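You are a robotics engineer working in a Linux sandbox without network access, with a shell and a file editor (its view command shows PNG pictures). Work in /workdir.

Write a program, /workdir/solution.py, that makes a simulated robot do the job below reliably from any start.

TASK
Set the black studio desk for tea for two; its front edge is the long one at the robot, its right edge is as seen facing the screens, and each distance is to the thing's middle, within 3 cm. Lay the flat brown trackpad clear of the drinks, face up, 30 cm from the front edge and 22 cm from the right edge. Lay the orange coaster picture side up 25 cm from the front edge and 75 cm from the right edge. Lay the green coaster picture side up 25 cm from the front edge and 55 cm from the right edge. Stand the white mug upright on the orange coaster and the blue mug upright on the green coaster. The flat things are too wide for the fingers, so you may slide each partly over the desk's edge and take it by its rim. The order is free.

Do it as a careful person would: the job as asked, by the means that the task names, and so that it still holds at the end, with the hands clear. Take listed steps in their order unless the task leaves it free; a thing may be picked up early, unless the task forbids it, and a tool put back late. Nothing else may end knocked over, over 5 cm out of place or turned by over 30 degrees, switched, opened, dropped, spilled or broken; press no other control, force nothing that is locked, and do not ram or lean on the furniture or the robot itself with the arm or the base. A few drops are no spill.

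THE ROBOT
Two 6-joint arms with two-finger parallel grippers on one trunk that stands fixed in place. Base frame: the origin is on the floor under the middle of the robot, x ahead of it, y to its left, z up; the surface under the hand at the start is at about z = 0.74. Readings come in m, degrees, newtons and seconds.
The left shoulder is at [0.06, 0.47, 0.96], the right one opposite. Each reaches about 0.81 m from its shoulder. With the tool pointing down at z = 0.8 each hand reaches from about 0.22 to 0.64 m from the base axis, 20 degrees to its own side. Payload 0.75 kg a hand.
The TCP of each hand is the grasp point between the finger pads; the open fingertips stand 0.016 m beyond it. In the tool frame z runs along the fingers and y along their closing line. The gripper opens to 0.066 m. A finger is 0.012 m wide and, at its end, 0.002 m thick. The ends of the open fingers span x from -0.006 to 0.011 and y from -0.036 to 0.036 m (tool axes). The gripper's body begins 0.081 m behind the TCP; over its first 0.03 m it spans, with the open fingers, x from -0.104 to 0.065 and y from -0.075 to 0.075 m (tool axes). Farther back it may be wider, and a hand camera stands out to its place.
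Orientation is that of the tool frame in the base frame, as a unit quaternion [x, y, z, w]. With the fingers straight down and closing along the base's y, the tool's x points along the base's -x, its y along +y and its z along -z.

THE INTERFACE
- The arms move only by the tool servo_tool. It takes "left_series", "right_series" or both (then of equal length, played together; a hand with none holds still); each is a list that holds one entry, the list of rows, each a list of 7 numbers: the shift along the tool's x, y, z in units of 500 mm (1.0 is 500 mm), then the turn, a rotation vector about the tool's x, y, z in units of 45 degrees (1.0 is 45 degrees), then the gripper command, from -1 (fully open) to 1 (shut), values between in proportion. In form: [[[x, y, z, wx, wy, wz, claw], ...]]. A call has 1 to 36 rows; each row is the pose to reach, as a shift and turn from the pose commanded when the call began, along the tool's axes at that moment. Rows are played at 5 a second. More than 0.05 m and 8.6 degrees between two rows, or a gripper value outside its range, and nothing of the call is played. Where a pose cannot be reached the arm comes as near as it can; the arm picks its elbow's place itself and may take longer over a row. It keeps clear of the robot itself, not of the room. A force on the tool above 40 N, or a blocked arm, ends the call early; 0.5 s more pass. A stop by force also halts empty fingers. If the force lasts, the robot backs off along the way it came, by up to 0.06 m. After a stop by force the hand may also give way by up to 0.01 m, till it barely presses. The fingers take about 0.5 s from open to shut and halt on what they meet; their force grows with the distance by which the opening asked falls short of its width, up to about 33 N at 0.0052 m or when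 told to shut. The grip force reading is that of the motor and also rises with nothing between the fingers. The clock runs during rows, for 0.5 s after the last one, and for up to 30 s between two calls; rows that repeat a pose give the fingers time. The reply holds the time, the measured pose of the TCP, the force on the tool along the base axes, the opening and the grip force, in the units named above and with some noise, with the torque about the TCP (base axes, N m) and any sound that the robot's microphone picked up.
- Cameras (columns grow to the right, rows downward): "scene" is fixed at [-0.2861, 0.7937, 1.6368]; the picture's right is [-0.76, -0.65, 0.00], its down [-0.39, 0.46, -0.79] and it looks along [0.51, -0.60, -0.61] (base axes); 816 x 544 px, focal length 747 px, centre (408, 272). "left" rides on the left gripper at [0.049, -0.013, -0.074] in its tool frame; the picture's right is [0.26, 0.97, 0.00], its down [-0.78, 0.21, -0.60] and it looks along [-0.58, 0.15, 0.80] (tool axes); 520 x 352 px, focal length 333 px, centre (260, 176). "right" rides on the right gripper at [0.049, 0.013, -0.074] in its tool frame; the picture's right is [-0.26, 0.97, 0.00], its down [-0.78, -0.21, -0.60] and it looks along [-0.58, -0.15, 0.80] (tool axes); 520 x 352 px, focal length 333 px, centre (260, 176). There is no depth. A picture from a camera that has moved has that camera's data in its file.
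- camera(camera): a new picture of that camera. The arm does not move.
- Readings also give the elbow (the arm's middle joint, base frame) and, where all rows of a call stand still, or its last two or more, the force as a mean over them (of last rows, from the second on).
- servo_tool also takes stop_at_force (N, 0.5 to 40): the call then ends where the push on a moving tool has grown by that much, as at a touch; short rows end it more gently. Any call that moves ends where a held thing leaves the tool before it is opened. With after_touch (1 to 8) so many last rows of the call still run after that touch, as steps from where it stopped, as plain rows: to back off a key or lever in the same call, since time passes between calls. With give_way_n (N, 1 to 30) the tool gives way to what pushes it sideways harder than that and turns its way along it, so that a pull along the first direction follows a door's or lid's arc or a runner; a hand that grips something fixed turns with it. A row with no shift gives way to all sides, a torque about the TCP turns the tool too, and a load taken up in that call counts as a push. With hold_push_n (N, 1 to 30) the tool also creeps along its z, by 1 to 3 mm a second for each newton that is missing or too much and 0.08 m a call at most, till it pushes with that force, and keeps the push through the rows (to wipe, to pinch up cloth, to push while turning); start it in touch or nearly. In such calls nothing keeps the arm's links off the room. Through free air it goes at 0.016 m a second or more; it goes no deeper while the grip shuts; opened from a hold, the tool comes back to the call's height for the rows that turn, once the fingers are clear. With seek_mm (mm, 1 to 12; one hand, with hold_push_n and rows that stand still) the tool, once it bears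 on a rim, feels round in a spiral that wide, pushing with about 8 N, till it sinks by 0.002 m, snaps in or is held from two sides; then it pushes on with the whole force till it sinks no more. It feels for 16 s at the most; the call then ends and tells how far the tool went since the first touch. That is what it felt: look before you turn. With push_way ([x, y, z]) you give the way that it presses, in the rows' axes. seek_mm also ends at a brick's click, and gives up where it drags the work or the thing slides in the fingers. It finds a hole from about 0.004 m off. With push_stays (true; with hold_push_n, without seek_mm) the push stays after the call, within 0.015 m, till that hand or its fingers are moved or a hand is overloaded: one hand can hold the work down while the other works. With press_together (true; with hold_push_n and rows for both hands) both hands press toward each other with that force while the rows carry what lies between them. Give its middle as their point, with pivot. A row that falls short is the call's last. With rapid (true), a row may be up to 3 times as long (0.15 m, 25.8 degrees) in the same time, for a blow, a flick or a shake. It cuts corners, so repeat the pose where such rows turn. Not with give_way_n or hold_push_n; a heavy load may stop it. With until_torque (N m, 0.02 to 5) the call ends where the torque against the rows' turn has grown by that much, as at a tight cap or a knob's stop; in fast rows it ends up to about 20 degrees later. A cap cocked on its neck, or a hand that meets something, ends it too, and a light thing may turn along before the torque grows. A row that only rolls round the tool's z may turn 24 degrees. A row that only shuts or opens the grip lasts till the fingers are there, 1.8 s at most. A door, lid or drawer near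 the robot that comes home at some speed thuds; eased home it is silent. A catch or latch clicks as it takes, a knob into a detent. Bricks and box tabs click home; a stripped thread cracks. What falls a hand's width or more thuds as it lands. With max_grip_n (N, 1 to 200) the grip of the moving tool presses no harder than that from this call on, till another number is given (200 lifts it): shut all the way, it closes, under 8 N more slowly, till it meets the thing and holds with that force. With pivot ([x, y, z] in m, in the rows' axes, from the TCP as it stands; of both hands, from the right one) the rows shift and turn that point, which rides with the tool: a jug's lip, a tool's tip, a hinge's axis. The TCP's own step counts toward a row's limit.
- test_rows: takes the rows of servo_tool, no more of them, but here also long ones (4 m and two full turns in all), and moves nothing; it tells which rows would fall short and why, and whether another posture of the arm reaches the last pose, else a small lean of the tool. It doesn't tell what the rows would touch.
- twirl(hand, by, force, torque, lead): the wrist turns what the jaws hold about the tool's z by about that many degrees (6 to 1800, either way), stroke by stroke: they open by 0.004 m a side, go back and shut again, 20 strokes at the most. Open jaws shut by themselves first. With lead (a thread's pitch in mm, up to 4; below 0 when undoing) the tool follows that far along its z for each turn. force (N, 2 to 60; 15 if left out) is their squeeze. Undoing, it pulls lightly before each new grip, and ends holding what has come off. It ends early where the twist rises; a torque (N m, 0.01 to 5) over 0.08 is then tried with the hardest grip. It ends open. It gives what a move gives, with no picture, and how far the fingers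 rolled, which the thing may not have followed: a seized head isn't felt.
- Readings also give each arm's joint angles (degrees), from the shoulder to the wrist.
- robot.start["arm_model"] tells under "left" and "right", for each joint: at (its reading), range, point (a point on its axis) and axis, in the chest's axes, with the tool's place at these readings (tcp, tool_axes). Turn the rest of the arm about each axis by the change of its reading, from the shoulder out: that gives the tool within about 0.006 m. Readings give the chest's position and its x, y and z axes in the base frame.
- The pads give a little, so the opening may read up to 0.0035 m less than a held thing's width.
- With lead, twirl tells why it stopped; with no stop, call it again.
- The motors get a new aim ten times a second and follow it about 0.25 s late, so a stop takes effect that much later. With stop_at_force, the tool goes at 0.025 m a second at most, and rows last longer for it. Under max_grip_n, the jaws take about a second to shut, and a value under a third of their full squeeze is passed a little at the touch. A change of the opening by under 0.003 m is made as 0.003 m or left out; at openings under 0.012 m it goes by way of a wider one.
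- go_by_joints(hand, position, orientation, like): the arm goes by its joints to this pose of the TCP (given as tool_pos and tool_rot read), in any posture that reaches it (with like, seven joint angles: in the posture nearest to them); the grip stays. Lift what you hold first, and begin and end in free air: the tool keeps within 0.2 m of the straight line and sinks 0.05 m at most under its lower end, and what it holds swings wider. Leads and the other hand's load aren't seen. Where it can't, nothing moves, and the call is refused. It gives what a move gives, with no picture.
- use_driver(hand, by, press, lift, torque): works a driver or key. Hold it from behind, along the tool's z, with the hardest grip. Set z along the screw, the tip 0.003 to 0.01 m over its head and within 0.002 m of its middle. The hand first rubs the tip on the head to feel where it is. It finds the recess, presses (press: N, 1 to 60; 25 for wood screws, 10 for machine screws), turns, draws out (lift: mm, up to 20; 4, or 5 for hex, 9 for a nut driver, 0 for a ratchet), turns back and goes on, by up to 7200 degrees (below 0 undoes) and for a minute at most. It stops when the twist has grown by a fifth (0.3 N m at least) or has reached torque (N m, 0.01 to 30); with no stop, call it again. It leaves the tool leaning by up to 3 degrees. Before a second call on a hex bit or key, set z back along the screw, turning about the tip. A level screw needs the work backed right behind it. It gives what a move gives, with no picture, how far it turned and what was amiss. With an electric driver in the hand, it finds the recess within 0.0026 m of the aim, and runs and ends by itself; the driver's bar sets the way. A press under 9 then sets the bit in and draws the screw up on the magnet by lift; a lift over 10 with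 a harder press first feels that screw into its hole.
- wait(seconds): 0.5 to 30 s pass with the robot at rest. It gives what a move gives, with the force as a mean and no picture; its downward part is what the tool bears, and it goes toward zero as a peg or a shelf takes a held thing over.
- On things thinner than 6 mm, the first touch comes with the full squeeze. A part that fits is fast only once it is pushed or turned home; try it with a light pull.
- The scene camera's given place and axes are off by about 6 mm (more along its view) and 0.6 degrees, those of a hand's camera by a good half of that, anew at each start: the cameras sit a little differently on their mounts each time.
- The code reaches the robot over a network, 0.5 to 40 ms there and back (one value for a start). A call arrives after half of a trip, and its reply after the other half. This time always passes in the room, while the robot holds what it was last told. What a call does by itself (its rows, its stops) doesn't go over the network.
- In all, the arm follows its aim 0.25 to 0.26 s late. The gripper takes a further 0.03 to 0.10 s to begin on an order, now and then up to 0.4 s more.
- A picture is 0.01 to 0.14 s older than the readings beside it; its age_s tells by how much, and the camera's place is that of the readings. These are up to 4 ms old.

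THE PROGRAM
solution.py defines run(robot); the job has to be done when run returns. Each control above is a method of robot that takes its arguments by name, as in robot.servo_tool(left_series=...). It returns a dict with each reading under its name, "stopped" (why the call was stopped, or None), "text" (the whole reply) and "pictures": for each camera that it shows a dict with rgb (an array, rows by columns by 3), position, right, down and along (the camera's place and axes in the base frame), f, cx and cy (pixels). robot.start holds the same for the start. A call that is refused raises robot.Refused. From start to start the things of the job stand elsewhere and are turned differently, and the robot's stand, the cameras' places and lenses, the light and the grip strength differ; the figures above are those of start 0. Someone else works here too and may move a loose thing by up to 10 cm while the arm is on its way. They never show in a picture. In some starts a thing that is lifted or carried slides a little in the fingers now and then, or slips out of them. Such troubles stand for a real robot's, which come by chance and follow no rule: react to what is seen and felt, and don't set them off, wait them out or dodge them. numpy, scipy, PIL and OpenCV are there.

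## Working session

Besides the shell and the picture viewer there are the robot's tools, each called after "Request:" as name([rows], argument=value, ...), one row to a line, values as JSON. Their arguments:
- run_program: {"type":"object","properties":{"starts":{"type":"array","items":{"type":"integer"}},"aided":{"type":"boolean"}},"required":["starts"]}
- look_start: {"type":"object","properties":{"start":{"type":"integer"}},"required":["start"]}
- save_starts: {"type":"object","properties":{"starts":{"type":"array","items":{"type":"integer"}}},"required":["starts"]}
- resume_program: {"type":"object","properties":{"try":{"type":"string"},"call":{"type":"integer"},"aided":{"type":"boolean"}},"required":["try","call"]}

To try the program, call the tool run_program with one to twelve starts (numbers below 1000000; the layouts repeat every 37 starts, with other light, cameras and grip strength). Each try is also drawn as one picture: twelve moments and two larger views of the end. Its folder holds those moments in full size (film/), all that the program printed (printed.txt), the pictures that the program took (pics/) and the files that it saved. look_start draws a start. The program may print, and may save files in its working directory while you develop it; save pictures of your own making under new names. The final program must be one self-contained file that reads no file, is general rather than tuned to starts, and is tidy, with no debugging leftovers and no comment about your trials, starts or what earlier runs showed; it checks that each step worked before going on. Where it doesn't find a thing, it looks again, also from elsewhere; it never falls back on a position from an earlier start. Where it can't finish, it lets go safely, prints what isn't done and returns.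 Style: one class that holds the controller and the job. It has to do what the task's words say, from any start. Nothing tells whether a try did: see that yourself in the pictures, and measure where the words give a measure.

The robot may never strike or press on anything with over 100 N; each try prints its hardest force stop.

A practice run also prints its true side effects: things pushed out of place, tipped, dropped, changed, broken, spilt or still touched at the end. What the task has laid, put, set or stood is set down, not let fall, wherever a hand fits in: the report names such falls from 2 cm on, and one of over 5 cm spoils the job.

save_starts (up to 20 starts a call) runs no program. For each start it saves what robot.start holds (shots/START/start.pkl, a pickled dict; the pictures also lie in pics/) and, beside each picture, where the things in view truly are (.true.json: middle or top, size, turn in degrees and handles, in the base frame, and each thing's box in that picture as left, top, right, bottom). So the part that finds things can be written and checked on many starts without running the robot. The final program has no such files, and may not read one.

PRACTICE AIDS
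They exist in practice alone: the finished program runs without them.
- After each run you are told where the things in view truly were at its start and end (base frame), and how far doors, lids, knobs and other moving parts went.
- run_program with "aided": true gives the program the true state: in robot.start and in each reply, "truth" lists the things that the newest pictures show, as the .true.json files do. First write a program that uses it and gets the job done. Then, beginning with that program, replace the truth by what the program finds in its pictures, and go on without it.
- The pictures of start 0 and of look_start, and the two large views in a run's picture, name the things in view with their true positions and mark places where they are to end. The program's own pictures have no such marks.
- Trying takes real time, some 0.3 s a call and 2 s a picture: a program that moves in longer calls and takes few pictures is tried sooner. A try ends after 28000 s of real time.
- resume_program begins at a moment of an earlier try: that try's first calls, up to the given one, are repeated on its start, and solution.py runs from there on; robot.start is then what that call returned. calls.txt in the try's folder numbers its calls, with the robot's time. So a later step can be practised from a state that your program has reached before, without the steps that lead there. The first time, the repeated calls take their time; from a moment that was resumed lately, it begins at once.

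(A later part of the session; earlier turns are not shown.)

View /workdir/dev/v.png

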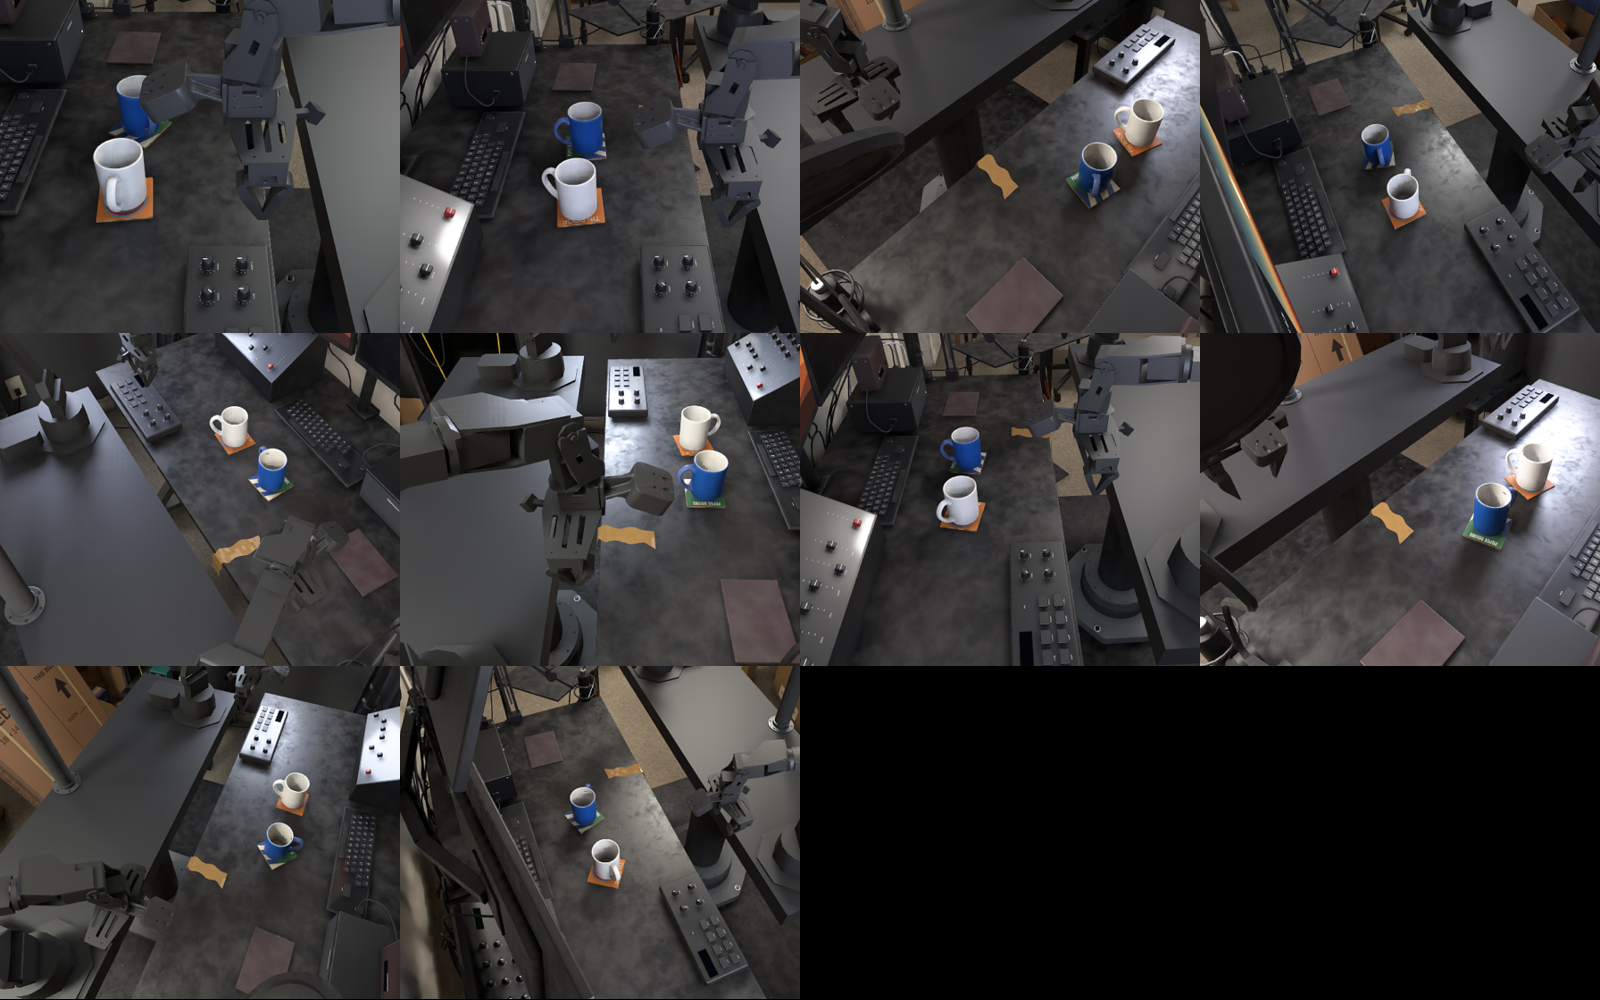

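Request:
run_program(starts=[110,111,112,113,114,115,116,117,118,119,120,121])

```text
start 110: the program ran to its end; ended at 231 s after 173 calls; force stops 0; side effects: none; picture: runs/019_start110/film.png
truly, at the start (base frame, m): trackpad middle [0.435, -0.308, 0.744], turned -93.0 degrees; studio desk top top [0.655, 0.04, 0.74], turned -90.0 degrees; printed coaster middle [0.422, 0.088, 0.743], turned -59.0 degrees; printed coaster middle [0.364, -0.075, 0.743], turned -106.0 degrees; mug middle [0.571, 0.329, 0.787], turned -69.0 degrees; mug middle [0.64, -0.2, 0.787], turned 3.0 degrees; stream music knob middle [0.402, 0.31, 0.779], turned to 135.0 degrees (shut 0.0, open 270.0); stream alerts knob middle [0.352, 0.31, 0.779], turned to 135.0 degrees (shut 0.0, open 270.0); stream voice knob middle [0.402, 0.36, 0.779], turned to 0.0 degrees (shut 0.0, open 270.0); stream game knob middle [0.352, 0.36, 0.779], turned to 135.0 degrees (shut 0.0, open 270.0); stream break button middle [0.37, 0.422, 0.773], slid to -0.0 (shut 0.0, open 0.003); stream controller middle [0.372, 0.415, 0.755], turned -90.0 degrees; stream outro button middle [0.339, 0.422, 0.773], slid to -0.0 (shut 0.0, open 0.003); stream screen button middle [0.37, 0.458, 0.773], slid to -0.0 (shut 0.0, open 0.003); stream intro button middle [0.339, 0.458, 0.773], slid to -0.0 (shut 0.0, open 0.003); space bar middle [0.74, 0.05, 0.753], slid to -0.0 (shut 0.0, open 0.003)
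truly, at the end (base frame, m): trackpad middle [0.604, -0.379, 0.744], turned -93.0 degrees; studio desk top top [0.655, 0.04, 0.74], turned -90.0 degrees; printed coaster middle [0.556, 0.147, 0.743], turned -59.0 degrees; printed coaster middle [0.554, -0.044, 0.743], turned -105.0 degrees; mug middle [0.561, 0.128, 0.793], turned -78.0 degrees; mug middle [0.571, -0.045, 0.793], turned -11.0 degrees; stream game knob middle [0.352, 0.36, 0.779], turned to 135.0 degrees (shut 0.0, open 270.0); stream outro button middle [0.339, 0.422, 0.773], slid to -0.0 (shut 0.0, open 0.003); stream alerts knob middle [0.352, 0.31, 0.779], turned to 135.0 degrees (shut 0.0, open 270.0); stream intro button middle [0.339, 0.458, 0.773], slid to -0.0 (shut 0.0, open 0.003); stream break button middle [0.37, 0.422, 0.773], slid to -0.0 (shut 0.0, open 0.003); stream voice knob middle [0.402, 0.36, 0.779], turned to 0.0 degrees (shut 0.0, open 270.0); stream screen button middle [0.37, 0.458, 0.773], slid to -0.0 (shut 0.0, open 0.003); stream clip button middle [0.339, 0.494, 0.773], slid to -0.0 (shut 0.0, open 0.003); stream music knob middle [0.402, 0.31, 0.779], turned to 135.0 degrees (shut 0.0, open 270.0); stream controller middle [0.372, 0.415, 0.755], turned -90.0 degrees
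truly, parts that move: stream music knob turns from 0 (shut) to 270 (open) degrees: 135 at the start, 135 to 135 on the way, 135 at the end; stream alerts knob turns from 0 (shut) to 270 (open) degrees: 135 at the start, 135 to 135 on the way, 135 at the end; stream voice knob turns from 0 (shut) to 270 (open) degrees: 0 at the start, 0 to 0 on the way, 0 at the end; stream game knob turns from 0 (shut) to 270 (open) degrees: 135 at the start, 135 to 135 on the way, 135 at the end; stream break button slides from 0 (shut) to 3 (open) mm: -0 at the start, -0 to -0 on the way, -0 at the end; stream outro button slides from 0 (shut) to 3 (open) mm: -0 at the start, -0 to -0 on the way, -0 at the end; stream screen button slides from 0 (shut) to 3 (open) mm: -0 at the start, -0 to -0 on the way, -0 at the end; stream intro button slides from 0 (shut) to 3 (open) mm: -0 at the start, -0 to -0 on the way, -0 at the end
Done: the trackpad is 0.6 cm from its place.
Done: the orange coaster is 0.6 cm from its place.
Done: the green coaster is 0.6 cm from its place.
Done: the white mug is 0.6 cm from its place.
Done: the blue mug is 0.3 cm from its place.

start 111: the program ran to its end; ended at 235 s after 165 calls; force stops 0; side effects: none; picture: runs/019_start111/film.png
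truly, at the start (base frame, m): trackpad middle [0.307, -0.281, 0.744], turned -93.0 degrees; studio desk top top [0.605, 0.09, 0.74], turned -90.0 degrees; printed coaster middle [0.306, 0.148, 0.743], turned -136.0 degrees; printed coaster middle [0.32, -0.027, 0.743], turned 5.0 degrees; mug middle [0.582, 0.345, 0.787], turned -98.0 degrees; mug middle [0.485, -0.138, 0.787], turned -29.0 degrees; stream music knob middle [0.352, 0.36, 0.779], turned to 135.0 degrees (shut 0.0, open 270.0); stream alerts knob middle [0.302, 0.36, 0.779], turned to 135.0 degrees (shut 0.0, open 270.0); stream voice knob middle [0.352, 0.41, 0.779], turned to 0.0 degrees (shut 0.0, open 270.0); stream game knob middle [0.302, 0.41, 0.779], turned to 135.0 degrees (shut 0.0, open 270.0); stream break button middle [0.32, 0.472, 0.773], slid to -0.0 (shut 0.0, open 0.003); stream outro button middle [0.289, 0.472, 0.773], slid to -0.0 (shut 0.0, open 0.003); stream controller middle [0.322, 0.465, 0.755], turned -90.0 degrees; stream screen button middle [0.32, 0.508, 0.773], slid to -0.0 (shut 0.0, open 0.003); stream intro button middle [0.289, 0.508, 0.773], slid to -0.0 (shut 0.0, open 0.003); mixer main fader middle [0.71, 0.315, 0.85], slid to -0.0 (shut 0.0, open 0.06)
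truly, at the end (base frame, m): trackpad middle [0.549, -0.332, 0.744], turned -93.0 degrees; studio desk top top [0.605, 0.09, 0.74], turned -90.0 degrees; printed coaster middle [0.504, 0.201, 0.743], turned -136.0 degrees; printed coaster middle [0.503, -0.003, 0.743], turned 5.0 degrees; mug middle [0.497, 0.181, 0.793], turned -104.0 degrees; mug middle [0.512, -0.013, 0.793], turned -27.0 degrees; stream alerts knob middle [0.302, 0.36, 0.779], turned to 135.0 degrees (shut 0.0, open 270.0); stream game knob middle [0.302, 0.41, 0.779], turned to 135.0 degrees (shut 0.0, open 270.0); stream music knob middle [0.352, 0.36, 0.779], turned to 135.0 degrees (shut 0.0, open 270.0); stream voice knob middle [0.352, 0.41, 0.779], turned to 0.0 degrees (shut 0.0, open 270.0); stream outro button middle [0.289, 0.472, 0.773], slid to -0.0 (shut 0.0, open 0.003); stream break button middle [0.32, 0.472, 0.773], slid to -0.0 (shut 0.0, open 0.003); stream intro button middle [0.289, 0.508, 0.773], slid to -0.0 (shut 0.0, open 0.003); stream controller middle [0.322, 0.465, 0.755], turned -90.0 degrees; stream screen button middle [0.32, 0.508, 0.773], slid to -0.0 (shut 0.0, open 0.003); stream clip button middle [0.289, 0.544, 0.773], slid to -0.0 (shut 0.0, open 0.003)
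truly, parts that move: stream music knob turns from 0 (shut) to 270 (open) degrees: 135 at the start, 135 to 135 on the way, 135 at the end; stream alerts knob turns from 0 (shut) to 270 (open) degrees: 135 at the start, 135 to 135 on the way, 135 at the end; stream voice knob turns from 0 (shut) to 270 (open) degrees: 0 at the start, 0 to 0 on the way, 0 at the end; stream game knob turns from 0 (shut) to 270 (open) degrees: 135 at the start, 135 to 135 on the way, 135 at the end; stream break button slides from 0 (shut) to 3 (open) mm: -0 at the start, -0 to -0 on the way, -0 at the end; stream outro button slides from 0 (shut) to 3 (open) mm: -0 at the start, -0 to -0 on the way, -0 at the end; stream screen button slides from 0 (shut) to 3 (open) mm: -0 at the start, -0 to -0 on the way, -0 at the end; stream intro button slides from 0 (shut) to 3 (open) mm: -0 at the start, -0 to -0 on the way, -0 at the end
Done: the trackpad is 0.7 cm from its place.
Done: the orange coaster is 0.4 cm from its place.
Done: the green coaster is 0.2 cm from its place.
Done: the white mug is 0.5 cm from its place.
Done: the blue mug is 0.4 cm from its place.

start 112: the program ran to its end; ended at 248 s after 183 calls; force stops 0; side effects: none; picture: runs/019_start112/film.png
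truly, at the start (base frame, m): trackpad middle [0.372, -0.27, 0.744], turned -93.0 degrees; studio desk top top [0.605, 0.09, 0.74], turned -90.0 degrees; printed coaster middle [0.361, 0.151, 0.743], turned -61.0 degrees; printed coaster middle [0.321, -0.001, 0.743], turned 38.0 degrees; mug middle [0.538, 0.476, 0.787], turned -89.0 degrees; mug middle [0.551, -0.165, 0.787], turned 98.0 degrees; stream music knob middle [0.352, 0.36, 0.779], turned to 135.0 degrees (shut 0.0, open 270.0); stream alerts knob middle [0.302, 0.36, 0.779], turned to 135.0 degrees (shut 0.0, open 270.0); stream voice knob middle [0.352, 0.41, 0.779], turned to 0.0 degrees (shut 0.0, open 270.0); stream game knob middle [0.302, 0.41, 0.779], turned to 135.0 degrees (shut 0.0, open 270.0); stream break button middle [0.32, 0.472, 0.773], slid to -0.0 (shut 0.0, open 0.003); stream outro button middle [0.289, 0.472, 0.773], slid to -0.0 (shut 0.0, open 0.003); stream controller middle [0.322, 0.465, 0.755], turned -90.0 degrees; stream screen button middle [0.32, 0.508, 0.773], slid to -0.0 (shut 0.0, open 0.003); stream intro button middle [0.289, 0.508, 0.773], slid to -0.0 (shut 0.0, open 0.003); backup drive plug middle [0.75, -0.148, 0.79], turned 82.0 degrees
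truly, at the end (base frame, m): trackpad middle [0.553, -0.327, 0.744], turned -93.0 degrees; studio desk top top [0.605, 0.09, 0.74], turned -90.0 degrees; printed coaster middle [0.492, 0.203, 0.743], turned -61.0 degrees; printed coaster middle [0.495, 0.005, 0.743], turned 39.0 degrees; mug middle [0.491, 0.183, 0.793], turned -95.0 degrees; mug middle [0.485, 0.027, 0.793], turned 119.0 degrees; stream alerts knob middle [0.302, 0.36, 0.779], turned to 135.0 degrees (shut 0.0, open 270.0); stream game knob middle [0.302, 0.41, 0.779], turned to 135.0 degrees (shut 0.0, open 270.0); stream music knob middle [0.352, 0.36, 0.779], turned to 135.0 degrees (shut 0.0, open 270.0); stream voice knob middle [0.352, 0.41, 0.779], turned to 0.0 degrees (shut 0.0, open 270.0); stream outro button middle [0.289, 0.472, 0.773], slid to -0.0 (shut 0.0, open 0.003); stream break button middle [0.32, 0.472, 0.773], slid to -0.0 (shut 0.0, open 0.003); stream intro button middle [0.289, 0.508, 0.773], slid to -0.0 (shut 0.0, open 0.003); stream controller middle [0.322, 0.465, 0.755], turned -90.0 degrees; stream screen button middle [0.32, 0.508, 0.773], slid to -0.0 (shut 0.0, open 0.003); stream clip button middle [0.289, 0.544, 0.773], slid to -0.0 (shut 0.0, open 0.003)
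truly, parts that move: stream music knob turns from 0 (shut) to 270 (open) degrees: 135 at the start, 135 to 135 on the way, 135 at the end; stream alerts knob turns from 0 (shut) to 270 (open) degrees: 135 at the start, 135 to 135 on the way, 135 at the end; stream voice knob turns from 0 (shut) to 270 (open) degrees: 0 at the start, 0 to 0 on the way, 0 at the end; stream game knob turns from 0 (shut) to 270 (open) degrees: 135 at the start, 135 to 135 on the way, 135 at the end; stream break button slides from 0 (shut) to 3 (open) mm: -0 at the start, -0 to -0 on the way, -0 at the end; stream outro button slides from 0 (shut) to 3 (open) mm: -0 at the start, -0 to -0 on the way, -0 at the end; stream screen button slides from 0 (shut) to 3 (open) mm: -0 at the start, -0 to -0 on the way, -0 at the end; stream intro button slides from 0 (shut) to 3 (open) mm: -0 at the start, -0 to -0 on the way, -0 at the end
Done: the trackpad is 0.6 cm from its place.
Done: the orange coaster is 0.9 cm from its place.
Done: the green coaster is 0.9 cm from its place.
Done: the white mug is 0.5 cm from its place.
Done: the blue mug is 0.9 cm from its place.

start 113: the program ran to its end; ended at 236 s after 175 calls; force stops 0; side effects: none; picture: runs/019_start113/film.png
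truly, at the start (base frame, m): trackpad middle [0.311, -0.252, 0.744], turned -93.0 degrees; studio desk top top [0.605, 0.09, 0.74], turned -90.0 degrees; printed coaster middle [0.391, 0.161, 0.743], turned -107.0 degrees; printed coaster middle [0.334, -0.03, 0.743], turned -63.0 degrees; mug middle [0.491, 0.438, 0.787], turned -11.0 degrees; mug middle [0.556, -0.157, 0.787], turned -170.0 degrees; stream music knob middle [0.352, 0.36, 0.779], turned to 135.0 degrees (shut 0.0, open 270.0); stream alerts knob middle [0.302, 0.36, 0.779], turned to 135.0 degrees (shut 0.0, open 270.0); stream voice knob middle [0.352, 0.41, 0.779], turned to 0.0 degrees (shut 0.0, open 270.0); stream game knob middle [0.302, 0.41, 0.779], turned to 135.0 degrees (shut 0.0, open 270.0); stream break button middle [0.32, 0.472, 0.773], slid to -0.0 (shut 0.0, open 0.003); stream controller middle [0.322, 0.465, 0.755], turned -90.0 degrees; stream screen button middle [0.32, 0.508, 0.773], slid to -0.0 (shut 0.0, open 0.003); mixer main fader middle [0.71, 0.315, 0.85], slid to -0.0 (shut 0.0, open 0.06); stream camera button middle [0.32, 0.544, 0.773], slid to -0.0 (shut 0.0, open 0.003); space bar middle [0.69, 0.1, 0.753], slid to -0.0 (shut 0.0, open 0.003)
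truly, at the end (base frame, m): trackpad middle [0.551, -0.331, 0.744], turned -93.0 degrees; studio desk top top [0.605, 0.09, 0.74], turned -90.0 degrees; printed coaster middle [0.507, 0.207, 0.743], turned -107.0 degrees; printed coaster middle [0.508, 0.001, 0.743], turned -63.0 degrees; mug middle [0.519, 0.208, 0.793], turned -10.0 degrees; mug middle [0.491, -0.001, 0.793], turned -172.0 degrees; stream alerts knob middle [0.302, 0.36, 0.779], turned to 135.0 degrees (shut 0.0, open 270.0); stream game knob middle [0.302, 0.41, 0.779], turned to 135.0 degrees (shut 0.0, open 270.0); stream music knob middle [0.352, 0.36, 0.779], turned to 135.0 degrees (shut 0.0, open 270.0); stream voice knob middle [0.352, 0.41, 0.779], turned to 0.0 degrees (shut 0.0, open 270.0); stream outro button middle [0.289, 0.472, 0.773], slid to -0.0 (shut 0.0, open 0.003); stream break button middle [0.32, 0.472, 0.773], slid to -0.0 (shut 0.0, open 0.003); stream intro button middle [0.289, 0.508, 0.773], slid to -0.0 (shut 0.0, open 0.003); stream controller middle [0.322, 0.465, 0.755], turned -90.0 degrees; stream screen button middle [0.32, 0.508, 0.773], slid to -0.0 (shut 0.0, open 0.003); stream clip button middle [0.289, 0.544, 0.773], slid to -0.0 (shut 0.0, open 0.003)
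truly, parts that move: stream music knob turns from 0 (shut) to 270 (open) degrees: 135 at the start, 135 to 135 on the way, 135 at the end; stream alerts knob turns from 0 (shut) to 270 (open) degrees: 135 at the start, 135 to 135 on the way, 135 at the end; stream voice knob turns from 0 (shut) to 270 (open) degrees: 0 at the start, 0 to 0 on the way, 0 at the end; stream game knob turns from 0 (shut) to 270 (open) degrees: 135 at the start, 135 to 135 on the way, 135 at the end; stream break button slides from 0 (shut) to 3 (open) mm: -0 at the start, -0 to -0 on the way, -0 at the end; stream screen button slides from 0 (shut) to 3 (open) mm: -0 at the start, -0 to -0 on the way, -0 at the end; mixer main fader slides from 0 (shut) to 60 (open) mm: -0 at the start, -0 to -0 on the way, -0 at the end; stream camera button slides from 0 (shut) to 3 (open) mm: -0 at the start, -0 to -0 on the way, -0 at the end
Done: the trackpad is 0.6 cm from its place.
Done: the orange coaster is 0.9 cm from its place.
Done: the green coaster is 0.7 cm from its place.
Done: the white mug is 0.4 cm from its place.
Done: the blue mug is 0.1 cm from its place.

start 114: the program ran to its end; ended at 230 s after 179 calls; force stops 0; side effects: none; picture: runs/019_start114/film.png
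truly, at the start (base frame, m): trackpad middle [0.401, -0.264, 0.744], turned -93.0 degrees; studio desk top top [0.655, 0.09, 0.74], turned -90.0 degrees; printed coaster middle [0.376, 0.16, 0.743], turned -77.0 degrees; printed coaster middle [0.385, 0.002, 0.743], turned 35.0 degrees; mug middle [0.547, 0.491, 0.787], turned 125.0 degrees; mug middle [0.542, -0.133, 0.787], turned 173.0 degrees; stream alerts knob middle [0.352, 0.36, 0.779], turned to 135.0 degrees (shut 0.0, open 270.0); stream music knob middle [0.402, 0.36, 0.779], turned to 135.0 degrees (shut 0.0, open 270.0); stream game knob middle [0.352, 0.41, 0.779], turned to 135.0 degrees (shut 0.0, open 270.0); stream voice knob middle [0.402, 0.41, 0.779], turned to 0.0 degrees (shut 0.0, open 270.0); stream break button middle [0.37, 0.472, 0.773], slid to -0.0 (shut 0.0, open 0.003); stream outro button middle [0.339, 0.472, 0.773], slid to -0.0 (shut 0.0, open 0.003); stream controller middle [0.372, 0.465, 0.755], turned -90.0 degrees; stream screen button middle [0.37, 0.508, 0.773], slid to -0.0 (shut 0.0, open 0.003); stream intro button middle [0.339, 0.508, 0.773], slid to -0.0 (shut 0.0, open 0.003); stream camera button middle [0.37, 0.544, 0.773], slid to -0.0 (shut 0.0, open 0.003)
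truly, at the end (base frame, m): trackpad middle [0.601, -0.325, 0.744], turned -92.0 degrees; studio desk top top [0.655, 0.09, 0.74], turned -90.0 degrees; printed coaster middle [0.556, 0.194, 0.743], turned -78.0 degrees; printed coaster middle [0.556, 0.008, 0.743], turned 35.0 degrees; mug middle [0.546, 0.206, 0.793], turned 130.0 degrees; mug middle [0.544, 0.01, 0.793], turned 169.0 degrees; stream alerts knob middle [0.352, 0.36, 0.779], turned to 135.0 degrees (shut 0.0, open 270.0); stream game knob middle [0.352, 0.41, 0.779], turned to 135.0 degrees (shut 0.0, open 270.0); stream outro button middle [0.339, 0.472, 0.773], slid to -0.0 (shut 0.0, open 0.003); stream music knob middle [0.402, 0.36, 0.779], turned to 135.0 degrees (shut 0.0, open 270.0); stream voice knob middle [0.402, 0.41, 0.779], turned to 0.0 degrees (shut 0.0, open 270.0); stream break button middle [0.37, 0.472, 0.773], slid to -0.0 (shut 0.0, open 0.003); stream intro button middle [0.339, 0.508, 0.773], slid to -0.0 (shut 0.0, open 0.003); stream screen button middle [0.37, 0.508, 0.773], slid to -0.0 (shut 0.0, open 0.003); stream controller middle [0.372, 0.465, 0.755], turned -90.0 degrees; stream clip button middle [0.339, 0.544, 0.773], slid to -0.0 (shut 0.0, open 0.003)
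truly, parts that move: stream alerts knob turns from 0 (shut) to 270 (open) degrees: 135 at the start, 135 to 135 on the way, 135 at the end; stream music knob turns from 0 (shut) to 270 (open) degrees: 135 at the start, 135 to 135 on the way, 135 at the end; stream game knob turns from 0 (shut) to 270 (open) degrees: 135 at the start, 135 to 135 on the way, 135 at the end; stream voice knob turns from 0 (shut) to 270 (open) degrees: 0 at the start, 0 to 0 on the way, 0 at the end; stream break button slides from 0 (shut) to 3 (open) mm: -0 at the start, -0 to -0 on the way, -0 at the end; stream outro button slides from 0 (shut) to 3 (open) mm: -0 at the start, -0 to -0 on the way, -0 at the end; stream screen button slides from 0 (shut) to 3 (open) mm: -0 at the start, -0 to -0 on the way, -0 at the end; stream intro button slides from 0 (shut) to 3 (open) mm: -0 at the start, -0 to -0 on the way, -0 at the end
Done: the trackpad is 0.8 cm from its place.
Done: the orange coaster is 0.8 cm from its place.
Done: the green coaster is 1.1 cm from its place.
Done: the white mug is 0.1 cm from its place.
Done: the blue mug is 0.5 cm from its place.

start 115: the program ran to its end; ended at 217 s after 164 calls; force stops 0; side effects: none; picture: runs/019_start115/film.png
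truly, at the start (base frame, m): trackpad middle [0.38, -0.223, 0.744], turned -93.0 degrees; printed coaster middle [0.345, 0.186, 0.743], turned 23.0 degrees; printed coaster middle [0.296, 0.05, 0.743], turned 171.0 degrees; mug middle [0.608, 0.46, 0.787], turned 78.0 degrees; mug middle [0.532, -0.088, 0.787], turned 152.0 degrees; stream music knob middle [0.352, 0.41, 0.779], turned to 135.0 degrees (shut 0.0, open 270.0); stream alerts knob middle [0.302, 0.41, 0.779], turned to 135.0 degrees (shut 0.0, open 270.0); stream voice knob middle [0.352, 0.46, 0.779], turned to 0.0 degrees (shut 0.0, open 270.0); stream game knob middle [0.302, 0.46, 0.779], turned to 135.0 degrees (shut 0.0, open 270.0); mixer main fader middle [0.71, 0.365, 0.85], slid to -0.0 (shut 0.0, open 0.06); typing key z middle [0.711, 0.247, 0.753], slid to -0.0 (shut 0.0, open 0.002); typing key x middle [0.711, 0.225, 0.753], slid to -0.0 (shut 0.0, open 0.002); stream break button middle [0.32, 0.522, 0.773], slid to -0.0 (shut 0.0, open 0.003); space bar middle [0.69, 0.15, 0.753], slid to -0.0 (shut 0.0, open 0.003); typing key c middle [0.711, 0.204, 0.753], slid to -0.0 (shut 0.0, open 0.002); stream controller middle [0.322, 0.515, 0.755], turned -90.0 degrees
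truly, at the end (base frame, m): trackpad middle [0.55, -0.285, 0.744], turned -91.0 degrees; studio desk top top [0.605, 0.14, 0.74], turned -90.0 degrees; printed coaster middle [0.5, 0.244, 0.743], turned 23.0 degrees; printed coaster middle [0.495, 0.045, 0.743], turned 171.0 degrees; mug middle [0.497, 0.257, 0.793], turned 78.0 degrees; mug middle [0.485, 0.056, 0.793], turned 143.0 degrees; stream alerts knob middle [0.302, 0.41, 0.779], turned to 135.0 degrees (shut 0.0, open 270.0); stream music knob middle [0.352, 0.41, 0.779], turned to 135.0 degrees (shut 0.0, open 270.0); stream game knob middle [0.302, 0.46, 0.779], turned to 135.0 degrees (shut 0.0, open 270.0); stream voice knob middle [0.352, 0.46, 0.779], turned to 0.0 degrees (shut 0.0, open 270.0); stream outro button middle [0.289, 0.522, 0.773], slid to -0.0 (shut 0.0, open 0.003); stream break button middle [0.32, 0.522, 0.773], slid to -0.0 (shut 0.0, open 0.003); stream controller middle [0.322, 0.515, 0.755], turned -90.0 degrees; stream intro button middle [0.289, 0.558, 0.773], slid to -0.0 (shut 0.0, open 0.003); stream screen button middle [0.32, 0.558, 0.773], slid to -0.0 (shut 0.0, open 0.003); stream clip button middle [0.289, 0.594, 0.773], slid to -0.0 (shut 0.0, open 0.003)
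truly, parts that move: stream music knob turns from 0 (shut) to 270 (open) degrees: 135 at the start, 135 to 135 on the way, 135 at the end; stream alerts knob turns from 0 (shut) to 270 (open) degrees: 135 at the start, 135 to 135 on the way, 135 at the end; stream voice knob turns from 0 (shut) to 270 (open) degrees: 0 at the start, 0 to 0 on the way, 0 at the end; stream game knob turns from 0 (shut) to 270 (open) degrees: 135 at the start, 135 to 135 on the way, 135 at the end; mixer main fader slides from 0 (shut) to 60 (open) mm: -0 at the start, -0 to -0 on the way, -0 at the end; typing key z slides from 0 (shut) to 2 (open) mm: -0 at the start, -0 to -0 on the way, -0 at the end; typing key x slides from 0 (shut) to 2 (open) mm: -0 at the start, -0 to -0 on the way, -0 at the end; stream break button slides from 0 (shut) to 3 (open) mm: -0 at the start, -0 to -0 on the way, -0 at the end
Done: the trackpad is 0.5 cm from its place.
Done: the orange coaster is 0.6 cm from its place.
Done: the green coaster is 0.9 cm from its place.
Done: the white mug is 0.5 cm from its place.
Done: the blue mug is 0.3 cm from its place.

start 116: the program ran to its end; ended at 223 s after 164 calls; force stops 0; side effects: none; picture: runs/019_start116/film.png
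truly, at the start (base frame, m): trackpad middle [0.367, -0.266, 0.744], turned -93.0 degrees; studio desk top top [0.605, 0.09, 0.74], turned -90.0 degrees; printed coaster middle [0.368, 0.165, 0.743], turned 115.0 degrees; printed coaster middle [0.35, -0.014, 0.743], turned 143.0 degrees; mug middle [0.556, 0.406, 0.787], turned 113.0 degrees; mug middle [0.538, -0.138, 0.787], turned -173.0 degrees; stream music knob middle [0.352, 0.36, 0.779], turned to 135.0 degrees (shut 0.0, open 270.0); stream voice knob middle [0.352, 0.41, 0.779], turned to 0.0 degrees (shut 0.0, open 270.0); stream alerts knob middle [0.302, 0.36, 0.779], turned to 135.0 degrees (shut 0.0, open 270.0); mixer main fader middle [0.71, 0.315, 0.85], slid to -0.0 (shut 0.0, open 0.06); mixer tape fader middle [0.735, 0.385, 0.866], slid to 0.03 (shut 0.0, open 0.06); stream controller middle [0.322, 0.465, 0.755], turned -90.0 degrees; mixer voice fader middle [0.71, 0.428, 0.85], slid to -0.0 (shut 0.0, open 0.06); typing key z middle [0.711, 0.197, 0.753], slid to -0.0 (shut 0.0, open 0.002); typing key x middle [0.711, 0.175, 0.753], slid to -0.0 (shut 0.0, open 0.002); typing key c middle [0.711, 0.154, 0.753], slid to -0.0 (shut 0.0, open 0.002)
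truly, at the end (base frame, m): trackpad middle [0.554, -0.327, 0.744], turned -93.0 degrees; studio desk top top [0.605, 0.09, 0.74], turned -90.0 degrees; printed coaster middle [0.501, 0.195, 0.743], turned 116.0 degrees; printed coaster middle [0.504, -0.002, 0.743], turned 142.0 degrees; mug middle [0.493, 0.207, 0.793], turned 108.0 degrees; mug middle [0.493, 0.001, 0.793], turned 177.0 degrees; stream alerts knob middle [0.302, 0.36, 0.779], turned to 135.0 degrees (shut 0.0, open 270.0); stream game knob middle [0.302, 0.41, 0.779], turned to 135.0 degrees (shut 0.0, open 270.0); stream music knob middle [0.352, 0.36, 0.779], turned to 135.0 degrees (shut 0.0, open 270.0); stream voice knob middle [0.352, 0.41, 0.779], turned to 0.0 degrees (shut 0.0, open 270.0); stream outro button middle [0.289, 0.472, 0.773], slid to -0.0 (shut 0.0, open 0.003); stream break button middle [0.32, 0.472, 0.773], slid to -0.0 (shut 0.0, open 0.003); stream intro button middle [0.289, 0.508, 0.773], slid to -0.0 (shut 0.0, open 0.003); stream controller middle [0.322, 0.465, 0.755], turned -90.0 degrees; stream screen button middle [0.32, 0.508, 0.773], slid to -0.0 (shut 0.0, open 0.003); stream clip button middle [0.289, 0.544, 0.773], slid to -0.0 (shut 0.0, open 0.003)
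truly, parts that move: stream music knob turns from 0 (shut) to 270 (open) degrees: 135 at the start, 135 to 135 on the way, 135 at the end; stream voice knob turns from 0 (shut) to 270 (open) degrees: 0 at the start, 0 to 0 on the way, 0 at the end; stream alerts knob turns from 0 (shut) to 270 (open) degrees: 135 at the start, 135 to 135 on the way, 135 at the end; mixer main fader slides from 0 (shut) to 60 (open) mm: -0 at the start, -0 to -0 on the way, -0 at the end; mixer tape fader slides from 0 (shut) to 60 (open) mm: 30 at the start, 30 to 30 on the way, 30 at the end; mixer voice fader slides from 0 (shut) to 60 (open) mm: -0 at the start, -0 to -0 on the way, -0 at the end; typing key z slides from 0 (shut) to 2 (open) mm: -0 at the start, -0 to -0 on the way, -0 at the end; typing key x slides from 0 (shut) to 2 (open) mm: -0 at the start, -0 to -0 on the way, -0 at the end
Done: the trackpad is 0.5 cm from its place.
Done: the orange coaster is 0.5 cm from its place.
Done: the green coaster is 0.2 cm from its place.
Done: the white mug is 0.3 cm from its place.
Done: the blue mug is 0.7 cm from its place.

start 117: the program ran to its end; ended at 227 s after 164 calls; force stops 0; side effects: none; picture: runs/019_start117/film.png
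truly, at the start (base frame, m): trackpad middle [0.315, -0.294, 0.744], turned -93.0 degrees; studio desk top top [0.605, 0.09, 0.74], turned -90.0 degrees; printed coaster middle [0.36, 0.158, 0.743], turned -122.0 degrees; printed coaster middle [0.33, -0.01, 0.743], turned -90.0 degrees; mug middle [0.514, 0.388, 0.787], turned -36.0 degrees; mug middle [0.465, -0.114, 0.787], turned 20.0 degrees; stream music knob middle [0.352, 0.36, 0.779], turned to 135.0 degrees (shut 0.0, open 270.0); stream alerts knob middle [0.302, 0.36, 0.779], turned to 135.0 degrees (shut 0.0, open 270.0); stream voice knob middle [0.352, 0.41, 0.779], turned to 0.0 degrees (shut 0.0, open 270.0); stream game knob middle [0.302, 0.41, 0.779], turned to 135.0 degrees (shut 0.0, open 270.0); stream break button middle [0.32, 0.472, 0.773], slid to -0.0 (shut 0.0, open 0.003); stream outro button middle [0.289, 0.472, 0.773], slid to -0.0 (shut 0.0, open 0.003); stream controller middle [0.322, 0.465, 0.755], turned -90.0 degrees; enter key middle [0.722, -0.06, 0.753], slid to -0.0 (shut 0.0, open 0.003); space bar middle [0.69, 0.1, 0.753], slid to -0.0 (shut 0.0, open 0.003); typing key solidus middle [0.711, 0.003, 0.753], slid to -0.0 (shut 0.0, open 0.002)
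truly, at the end (base frame, m): trackpad middle [0.552, -0.328, 0.744], turned -93.0 degrees; studio desk top top [0.605, 0.09, 0.74], turned -90.0 degrees; printed coaster middle [0.503, 0.197, 0.743], turned -122.0 degrees; printed coaster middle [0.504, -0.002, 0.743], turned -90.0 degrees; mug middle [0.514, 0.185, 0.793], turned -42.0 degrees; mug middle [0.519, 0.004, 0.793], turned 13.0 degrees; stream alerts knob middle [0.302, 0.36, 0.779], turned to 135.0 degrees (shut 0.0, open 270.0); stream game knob middle [0.302, 0.41, 0.779], turned to 135.0 degrees (shut 0.0, open 270.0); stream music knob middle [0.352, 0.36, 0.779], turned to 135.0 degrees (shut 0.0, open 270.0); stream voice knob middle [0.352, 0.41, 0.779], turned to 0.0 degrees (shut 0.0, open 270.0); stream outro button middle [0.289, 0.472, 0.773], slid to -0.0 (shut 0.0, open 0.003); stream break button middle [0.32, 0.472, 0.773], slid to -0.0 (shut 0.0, open 0.003); stream intro button middle [0.289, 0.508, 0.773], slid to -0.0 (shut 0.0, open 0.003); stream controller middle [0.322, 0.465, 0.755], turned -90.0 degrees; stream screen button middle [0.32, 0.508, 0.773], slid to -0.0 (shut 0.0, open 0.003); stream clip button middle [0.289, 0.544, 0.773], slid to -0.0 (shut 0.0, open 0.003)
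truly, parts that move: stream music knob turns from 0 (shut) to 270 (open) degrees: 135 at the start, 135 to 135 on the way, 135 at the end; stream alerts knob turns from 0 (shut) to 270 (open) degrees: 135 at the start, 135 to 135 on the way, 135 at the end; stream voice knob turns from 0 (shut) to 270 (open) degrees: 0 at the start, 0 to 0 on the way, 0 at the end; stream game knob turns from 0 (shut) to 270 (open) degrees: 135 at the start, 135 to 135 on the way, 135 at the end; stream break button slides from 0 (shut) to 3 (open) mm: -0 at the start, -0 to -0 on the way, -0 at the end; stream outro button slides from 0 (shut) to 3 (open) mm: -0 at the start, -0 to -0 on the way, -0 at the end; enter key slides from 0 (shut) to 3 (open) mm: -0 at the start, -0 to -0 on the way, -0 at the end; space bar slides from 0 (shut) to 3 (open) mm: -0 at the start, -0 to -0 on the way, -0 at the end
Done: the trackpad is 0.8 cm from its place.
Done: the orange coaster is 0.1 cm from its place.
Done: the green coaster is 0.3 cm from its place.
Done: the white mug is 0.2 cm from its place.
Done: the blue mug is 0.4 cm from its place.

start 118: the program ran to its end; ended at 228 s after 173 calls; force stops 0; side effects: none; picture: runs/019_start118/film.png
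truly, at the start (base frame, m): trackpad middle [0.379, -0.28, 0.744], turned -93.0 degrees; studio desk top top [0.655, 0.09, 0.74], turned -90.0 degrees; printed coaster middle [0.397, 0.158, 0.743], turned 139.0 degrees; printed coaster middle [0.447, -0.023, 0.743], turned -149.0 degrees; mug middle [0.516, 0.476, 0.787], turned 58.0 degrees; mug middle [0.605, -0.152, 0.787], turned -19.0 degrees; stream music knob middle [0.402, 0.36, 0.779], turned to 135.0 degrees (shut 0.0, open 270.0); stream alerts knob middle [0.352, 0.36, 0.779], turned to 135.0 degrees (shut 0.0, open 270.0); stream voice knob middle [0.402, 0.41, 0.779], turned to 0.0 degrees (shut 0.0, open 270.0); stream game knob middle [0.352, 0.41, 0.779], turned to 135.0 degrees (shut 0.0, open 270.0); stream break button middle [0.37, 0.472, 0.773], slid to -0.0 (shut 0.0, open 0.003); stream outro button middle [0.339, 0.472, 0.773], slid to -0.0 (shut 0.0, open 0.003); stream controller middle [0.372, 0.465, 0.755], turned -90.0 degrees; backup drive plug middle [0.8, -0.148, 0.79], turned 82.0 degrees; stream screen button middle [0.37, 0.508, 0.773], slid to -0.0 (shut 0.0, open 0.003); stream intro button middle [0.339, 0.508, 0.773], slid to -0.0 (shut 0.0, open 0.003)
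truly, at the end (base frame, m): trackpad middle [0.6, -0.328, 0.744], turned -92.0 degrees; studio desk top top [0.655, 0.09, 0.74], turned -90.0 degrees; printed coaster middle [0.553, 0.193, 0.743], turned 139.0 degrees; printed coaster middle [0.556, -0.003, 0.743], turned -150.0 degrees; mug middle [0.561, 0.202, 0.793], turned 52.0 degrees; mug middle [0.568, -0.004, 0.793], turned -16.0 degrees; stream alerts knob middle [0.352, 0.36, 0.779], turned to 135.0 degrees (shut 0.0, open 270.0); stream game knob middle [0.352, 0.41, 0.779], turned to 135.0 degrees (shut 0.0, open 270.0); stream music knob middle [0.402, 0.36, 0.779], turned to 135.0 degrees (shut 0.0, open 270.0); stream voice knob middle [0.402, 0.41, 0.779], turned to 0.0 degrees (shut 0.0, open 270.0); stream outro button middle [0.339, 0.472, 0.773], slid to -0.0 (shut 0.0, open 0.003); stream break button middle [0.37, 0.472, 0.773], slid to -0.0 (shut 0.0, open 0.003); stream intro button middle [0.339, 0.508, 0.773], slid to -0.0 (shut 0.0, open 0.003); stream controller middle [0.372, 0.465, 0.755], turned -90.0 degrees; stream screen button middle [0.37, 0.508, 0.773], slid to -0.0 (shut 0.0, open 0.003); stream clip button middle [0.339, 0.544, 0.773], slid to -0.0 (shut 0.0, open 0.003)
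truly, parts that move: stream music knob turns from 0 (shut) to 270 (open) degrees: 135 at the start, 135 to 135 on the way, 135 at the end; stream alerts knob turns from 0 (shut) to 270 (open) degrees: 135 at the start, 135 to 135 on the way, 135 at the end; stream voice knob turns from 0 (shut) to 270 (open) degrees: 0 at the start, 0 to 0 on the way, 0 at the end; stream game knob turns from 0 (shut) to 270 (open) degrees: 135 at the start, 135 to 135 on the way, 135 at the end; stream break button slides from 0 (shut) to 3 (open) mm: -0 at the start, -0 to -0 on the way, -0 at the end; stream outro button slides from 0 (shut) to 3 (open) mm: -0 at the start, -0 to -0 on the way, -0 at the end; stream screen button slides from 0 (shut) to 3 (open) mm: -0 at the start, -0 to -0 on the way, -0 at the end; stream intro button slides from 0 (shut) to 3 (open) mm: -0 at the start, -0 to -0 on the way, -0 at the end
Done: the trackpad is 0.7 cm from its place.
Done: the orange coaster is 0.4 cm from its place.
Done: the green coaster is 0.4 cm from its place.
Done: the white mug is 0.3 cm from its place.
Done: the blue mug is 0.2 cm from its place.

start 119: the program ran to its end; ended at 301 s after 215 calls; force stops 0; side effects: none; picture: runs/019_start119/film.png
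truly, at the start (base frame, m): trackpad middle [0.376, -0.207, 0.744], turned -93.0 degrees; studio desk top top [0.655, 0.14, 0.74], turned -90.0 degrees; printed coaster middle [0.425, 0.196, 0.743], turned 151.0 degrees; printed coaster middle [0.445, 0.051, 0.743], turned 16.0 degrees; mug middle [0.607, 0.412, 0.787], turned 26.0 degrees; mug middle [0.574, -0.097, 0.787], turned -169.0 degrees; stream music knob middle [0.402, 0.41, 0.779], turned to 135.0 degrees (shut 0.0, open 270.0); stream alerts knob middle [0.352, 0.41, 0.779], turned to 135.0 degrees (shut 0.0, open 270.0); stream voice knob middle [0.402, 0.46, 0.779], turned to 0.0 degrees (shut 0.0, open 270.0); stream game knob middle [0.352, 0.46, 0.779], turned to 135.0 degrees (shut 0.0, open 270.0); mixer main fader middle [0.76, 0.365, 0.85], slid to -0.0 (shut 0.0, open 0.06); stream break button middle [0.37, 0.522, 0.773], slid to -0.0 (shut 0.0, open 0.003); stream controller middle [0.372, 0.515, 0.755], turned -90.0 degrees; stream outro button middle [0.339, 0.522, 0.773], slid to -0.0 (shut 0.0, open 0.003); mixer tape fader middle [0.785, 0.435, 0.866], slid to 0.03 (shut 0.0, open 0.06); stream screen button middle [0.37, 0.558, 0.773], slid to -0.0 (shut 0.0, open 0.003)
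truly, at the end (base frame, m): trackpad middle [0.6, -0.28, 0.744], turned -92.0 degrees; studio desk top top [0.655, 0.14, 0.74], turned -90.0 degrees; printed coaster middle [0.557, 0.244, 0.743], turned 151.0 degrees; printed coaster middle [0.556, 0.047, 0.743], turned 16.0 degrees; mug middle [0.571, 0.251, 0.793], turned 27.0 degrees; mug middle [0.551, 0.037, 0.793], turned -144.0 degrees; stream alerts knob middle [0.352, 0.41, 0.779], turned to 135.0 degrees (shut 0.0, open 270.0); stream game knob middle [0.352, 0.46, 0.779], turned to 135.0 degrees (shut 0.0, open 270.0); stream music knob middle [0.402, 0.41, 0.779], turned to 135.0 degrees (shut 0.0, open 270.0); stream voice knob middle [0.402, 0.46, 0.779], turned to 0.0 degrees (shut 0.0, open 270.0); stream outro button middle [0.339, 0.522, 0.773], slid to -0.0 (shut 0.0, open 0.003); stream break button middle [0.37, 0.522, 0.773], slid to -0.0 (shut 0.0, open 0.003); stream controller middle [0.372, 0.515, 0.755], turned -90.0 degrees; stream intro button middle [0.339, 0.558, 0.773], slid to -0.0 (shut 0.0, open 0.003); stream screen button middle [0.37, 0.558, 0.773], slid to -0.0 (shut 0.0, open 0.003); stream clip button middle [0.339, 0.594, 0.773], slid to -0.0 (shut 0.0, open 0.003)
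truly, parts that move: stream music knob turns from 0 (shut) to 270 (open) degrees: 135 at the start, 135 to 135 on the way, 135 at the end; stream alerts knob turns from 0 (shut) to 270 (open) degrees: 135 at the start, 135 to 135 on the way, 135 at the end; stream voice knob turns from 0 (shut) to 270 (open) degrees: 0 at the start, 0 to 0 on the way, 0 at the end; stream game knob turns from 0 (shut) to 270 (open) degrees: 135 at the start, 135 to 135 on the way, 135 at the end; mixer main fader slides from 0 (shut) to 60 (open) mm: -0 at the start, -0 to -0 on the way, -0 at the end; stream break button slides from 0 (shut) to 3 (open) mm: -0 at the start, -0 to -0 on the way, -0 at the end; stream outro button slides from 0 (shut) to 3 (open) mm: -0 at the start, -0 to -0 on the way, -0 at the end; mixer tape fader slides from 0 (shut) to 60 (open) mm: 30 at the start, 30 to 30 on the way, 30 at the end
Done: the trackpad is 0.5 cm from its place.
Done: the orange coaster is 0.4 cm from its place.
Done: the green coaster is 0.2 cm from its place.
Done: the white mug is 0.3 cm from its place.
Done: the blue mug is 0.9 cm from its place.

start 120: the program ran to its end; ended at 236 s after 178 calls; force stops 0; side effects: none; picture: runs/019_start120/film.png
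truly, at the start (base frame, m): trackpad middle [0.449, -0.26, 0.744], turned -93.0 degrees; studio desk top top [0.655, 0.09, 0.74], turned -90.0 degrees; printed coaster middle [0.35, 0.133, 0.743], turned -125.0 degrees; printed coaster middle [0.401, -0.029, 0.743], turned 84.0 degrees; mug middle [0.669, 0.431, 0.787], turned -83.0 degrees; mug middle [0.603, -0.13, 0.787], turned 73.0 degrees; stream alerts knob middle [0.352, 0.36, 0.779], turned to 135.0 degrees (shut 0.0, open 270.0); stream music knob middle [0.402, 0.36, 0.779], turned to 135.0 degrees (shut 0.0, open 270.0); stream game knob middle [0.352, 0.41, 0.779], turned to 135.0 degrees (shut 0.0, open 270.0); stream voice knob middle [0.402, 0.41, 0.779], turned to 0.0 degrees (shut 0.0, open 270.0); stream outro button middle [0.339, 0.472, 0.773], slid to -0.0 (shut 0.0, open 0.003); stream break button middle [0.37, 0.472, 0.773], slid to -0.0 (shut 0.0, open 0.003); stream controller middle [0.372, 0.465, 0.755], turned -90.0 degrees; stream intro button middle [0.339, 0.508, 0.773], slid to -0.0 (shut 0.0, open 0.003); stream screen button middle [0.37, 0.508, 0.773], slid to -0.0 (shut 0.0, open 0.003)
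truly, at the end (base frame, m): trackpad middle [0.601, -0.329, 0.744], turned -92.0 degrees; studio desk top top [0.655, 0.09, 0.74], turned -90.0 degrees; printed coaster middle [0.556, 0.198, 0.743], turned -125.0 degrees; printed coaster middle [0.556, 0.002, 0.743], turned 84.0 degrees; mug middle [0.551, 0.179, 0.793], turned -89.0 degrees; mug middle [0.573, 0.021, 0.793], turned 66.0 degrees; stream alerts knob middle [0.352, 0.36, 0.779], turned to 135.0 degrees (shut 0.0, open 270.0); stream game knob middle [0.352, 0.41, 0.779], turned to 135.0 degrees (shut 0.0, open 270.0); stream music knob middle [0.402, 0.36, 0.779], turned to 135.0 degrees (shut 0.0, open 270.0); stream outro button middle [0.339, 0.472, 0.773], slid to -0.0 (shut 0.0, open 0.003); stream voice knob middle [0.402, 0.41, 0.779], turned to 0.0 degrees (shut 0.0, open 270.0); stream break button middle [0.37, 0.472, 0.773], slid to -0.0 (shut 0.0, open 0.003); stream intro button middle [0.339, 0.508, 0.773], slid to -0.0 (shut 0.0, open 0.003); stream controller middle [0.372, 0.465, 0.755], turned -90.0 degrees; stream screen button middle [0.37, 0.508, 0.773], slid to -0.0 (shut 0.0, open 0.003); stream clip button middle [0.339, 0.544, 0.773], slid to -0.0 (shut 0.0, open 0.003)
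truly, parts that move: stream alerts knob turns from 0 (shut) to 270 (open) degrees: 135 at the start, 135 to 135 on the way, 135 at the end; stream music knob turns from 0 (shut) to 270 (open) degrees: 135 at the start, 135 to 135 on the way, 135 at the end; stream game knob turns from 0 (shut) to 270 (open) degrees: 135 at the start, 135 to 135 on the way, 135 at the end; stream voice knob turns from 0 (shut) to 270 (open) degrees: 0 at the start, 0 to 0 on the way, 0 at the end; stream outro button slides from 0 (shut) to 3 (open) mm: -0 at the start, -0 to -0 on the way, -0 at the end; stream break button slides from 0 (shut) to 3 (open) mm: -0 at the start, -0 to -0 on the way, -0 at the end; stream intro button slides from 0 (shut) to 3 (open) mm: -0 at the start, -0 to -0 on the way, -0 at the end; stream screen button slides from 0 (shut) to 3 (open) mm: -0 at the start, -0 to -0 on the way, -0 at the end
Done: the trackpad is 0.6 cm from its place.
Done: the orange coaster is 0.1 cm from its place.
Done: the green coaster is 0.8 cm from its place.
Done: the white mug is 0.5 cm from its place.
Done: the blue mug is 1.0 cm from its place.

start 121: the program ran to its end; ended at 227 s after 168 calls; force stops 0; side effects: none; picture: runs/019_start121/film.png
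truly, at the start (base frame, m): trackpad middle [0.37, -0.204, 0.744], turned -93.0 degrees; studio desk top top [0.605, 0.14, 0.74], turned -90.0 degrees; printed coaster middle [0.315, 0.202, 0.743], turned 97.0 degrees; printed coaster middle [0.325, 0.031, 0.743], turned -25.0 degrees; mug middle [0.536, 0.46, 0.787], turned -146.0 degrees; mug middle [0.597, -0.098, 0.787], turned -65.0 degrees; mixer main fader middle [0.71, 0.365, 0.85], slid to -0.0 (shut 0.0, open 0.06); space bar middle [0.69, 0.15, 0.753], slid to -0.0 (shut 0.0, open 0.003); stream controller middle [0.322, 0.515, 0.755], turned -90.0 degrees; typing key z middle [0.711, 0.247, 0.753], slid to -0.0 (shut 0.0, open 0.002); typing key x middle [0.711, 0.225, 0.753], slid to -0.0 (shut 0.0, open 0.002); typing key c middle [0.711, 0.204, 0.753], slid to -0.0 (shut 0.0, open 0.002); stream outro button middle [0.289, 0.522, 0.773], slid to -0.0 (shut 0.0, open 0.003); typing key v middle [0.711, 0.182, 0.753], slid to -0.0 (shut 0.0, open 0.002); typing key b middle [0.711, 0.161, 0.753], slid to -0.0 (shut 0.0, open 0.002); typing key a middle [0.731, 0.253, 0.753], slid to -0.0 (shut 0.0, open 0.002)
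truly, at the end (base frame, m): trackpad middle [0.548, -0.282, 0.744], turned -92.0 degrees; studio desk top top [0.605, 0.14, 0.74], turned -90.0 degrees; printed coaster middle [0.503, 0.242, 0.743], turned 97.0 degrees; printed coaster middle [0.505, 0.045, 0.743], turned -25.0 degrees; mug middle [0.484, 0.235, 0.793], turned -145.0 degrees; mug middle [0.511, 0.042, 0.793], turned -53.0 degrees; stream alerts knob middle [0.302, 0.41, 0.779], turned to 135.0 degrees (shut 0.0, open 270.0); stream music knob middle [0.352, 0.41, 0.779], turned to 135.0 degrees (shut 0.0, open 270.0); stream game knob middle [0.302, 0.46, 0.779], turned to 135.0 degrees (shut 0.0, open 270.0); stream voice knob middle [0.352, 0.46, 0.779], turned to 0.0 degrees (shut 0.0, open 270.0); stream outro button middle [0.289, 0.522, 0.773], slid to -0.0 (shut 0.0, open 0.003); stream break button middle [0.32, 0.522, 0.773], slid to -0.0 (shut 0.0, open 0.003); stream controller middle [0.322, 0.515, 0.755], turned -90.0 degrees; stream intro button middle [0.289, 0.558, 0.773], slid to -0.0 (shut 0.0, open 0.003); stream screen button middle [0.32, 0.558, 0.773], slid to -0.0 (shut 0.0, open 0.003); stream clip button middle [0.289, 0.594, 0.773], slid to -0.0 (shut 0.0, open 0.003)
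truly, parts that move: mixer main fader slides from 0 (shut) to 60 (open) mm: -0 at the start, -0 to -0 on the way, -0 at the end; space bar slides from 0 (shut) to 3 (open) mm: -0 at the start, -0 to -0 on the way, -0 at the end; typing key z slides from 0 (shut) to 2 (open) mm: -0 at the start, -0 to -0 on the way, -0 at the end; typing key x slides from 0 (shut) to 2 (open) mm: -0 at the start, -0 to -0 on the way, -0 at the end; typing key c slides from 0 (shut) to 2 (open) mm: -0 at the start, -0 to -0 on the way, -0 at the end; stream outro button slides from 0 (shut) to 3 (open) mm: -0 at the start, -0 to -0 on the way, -0 at the end; typing key v slides from 0 (shut) to 2 (open) mm: -0 at the start, -0 to -0 on the way, -0 at the end; typing key b slides from 0 (shut) to 2 (open) mm: -0 at the start, -0 to -0 on the way, -0 at the end
Done: the trackpad is 0.6 cm from its place.
Done: the orange coaster is 0.5 cm from its place.
Done: the green coaster is 0.2 cm from its place.
Done: the white mug is 0.6 cm from its place.
Done: the blue mug is 0.9 cm from its place.
```

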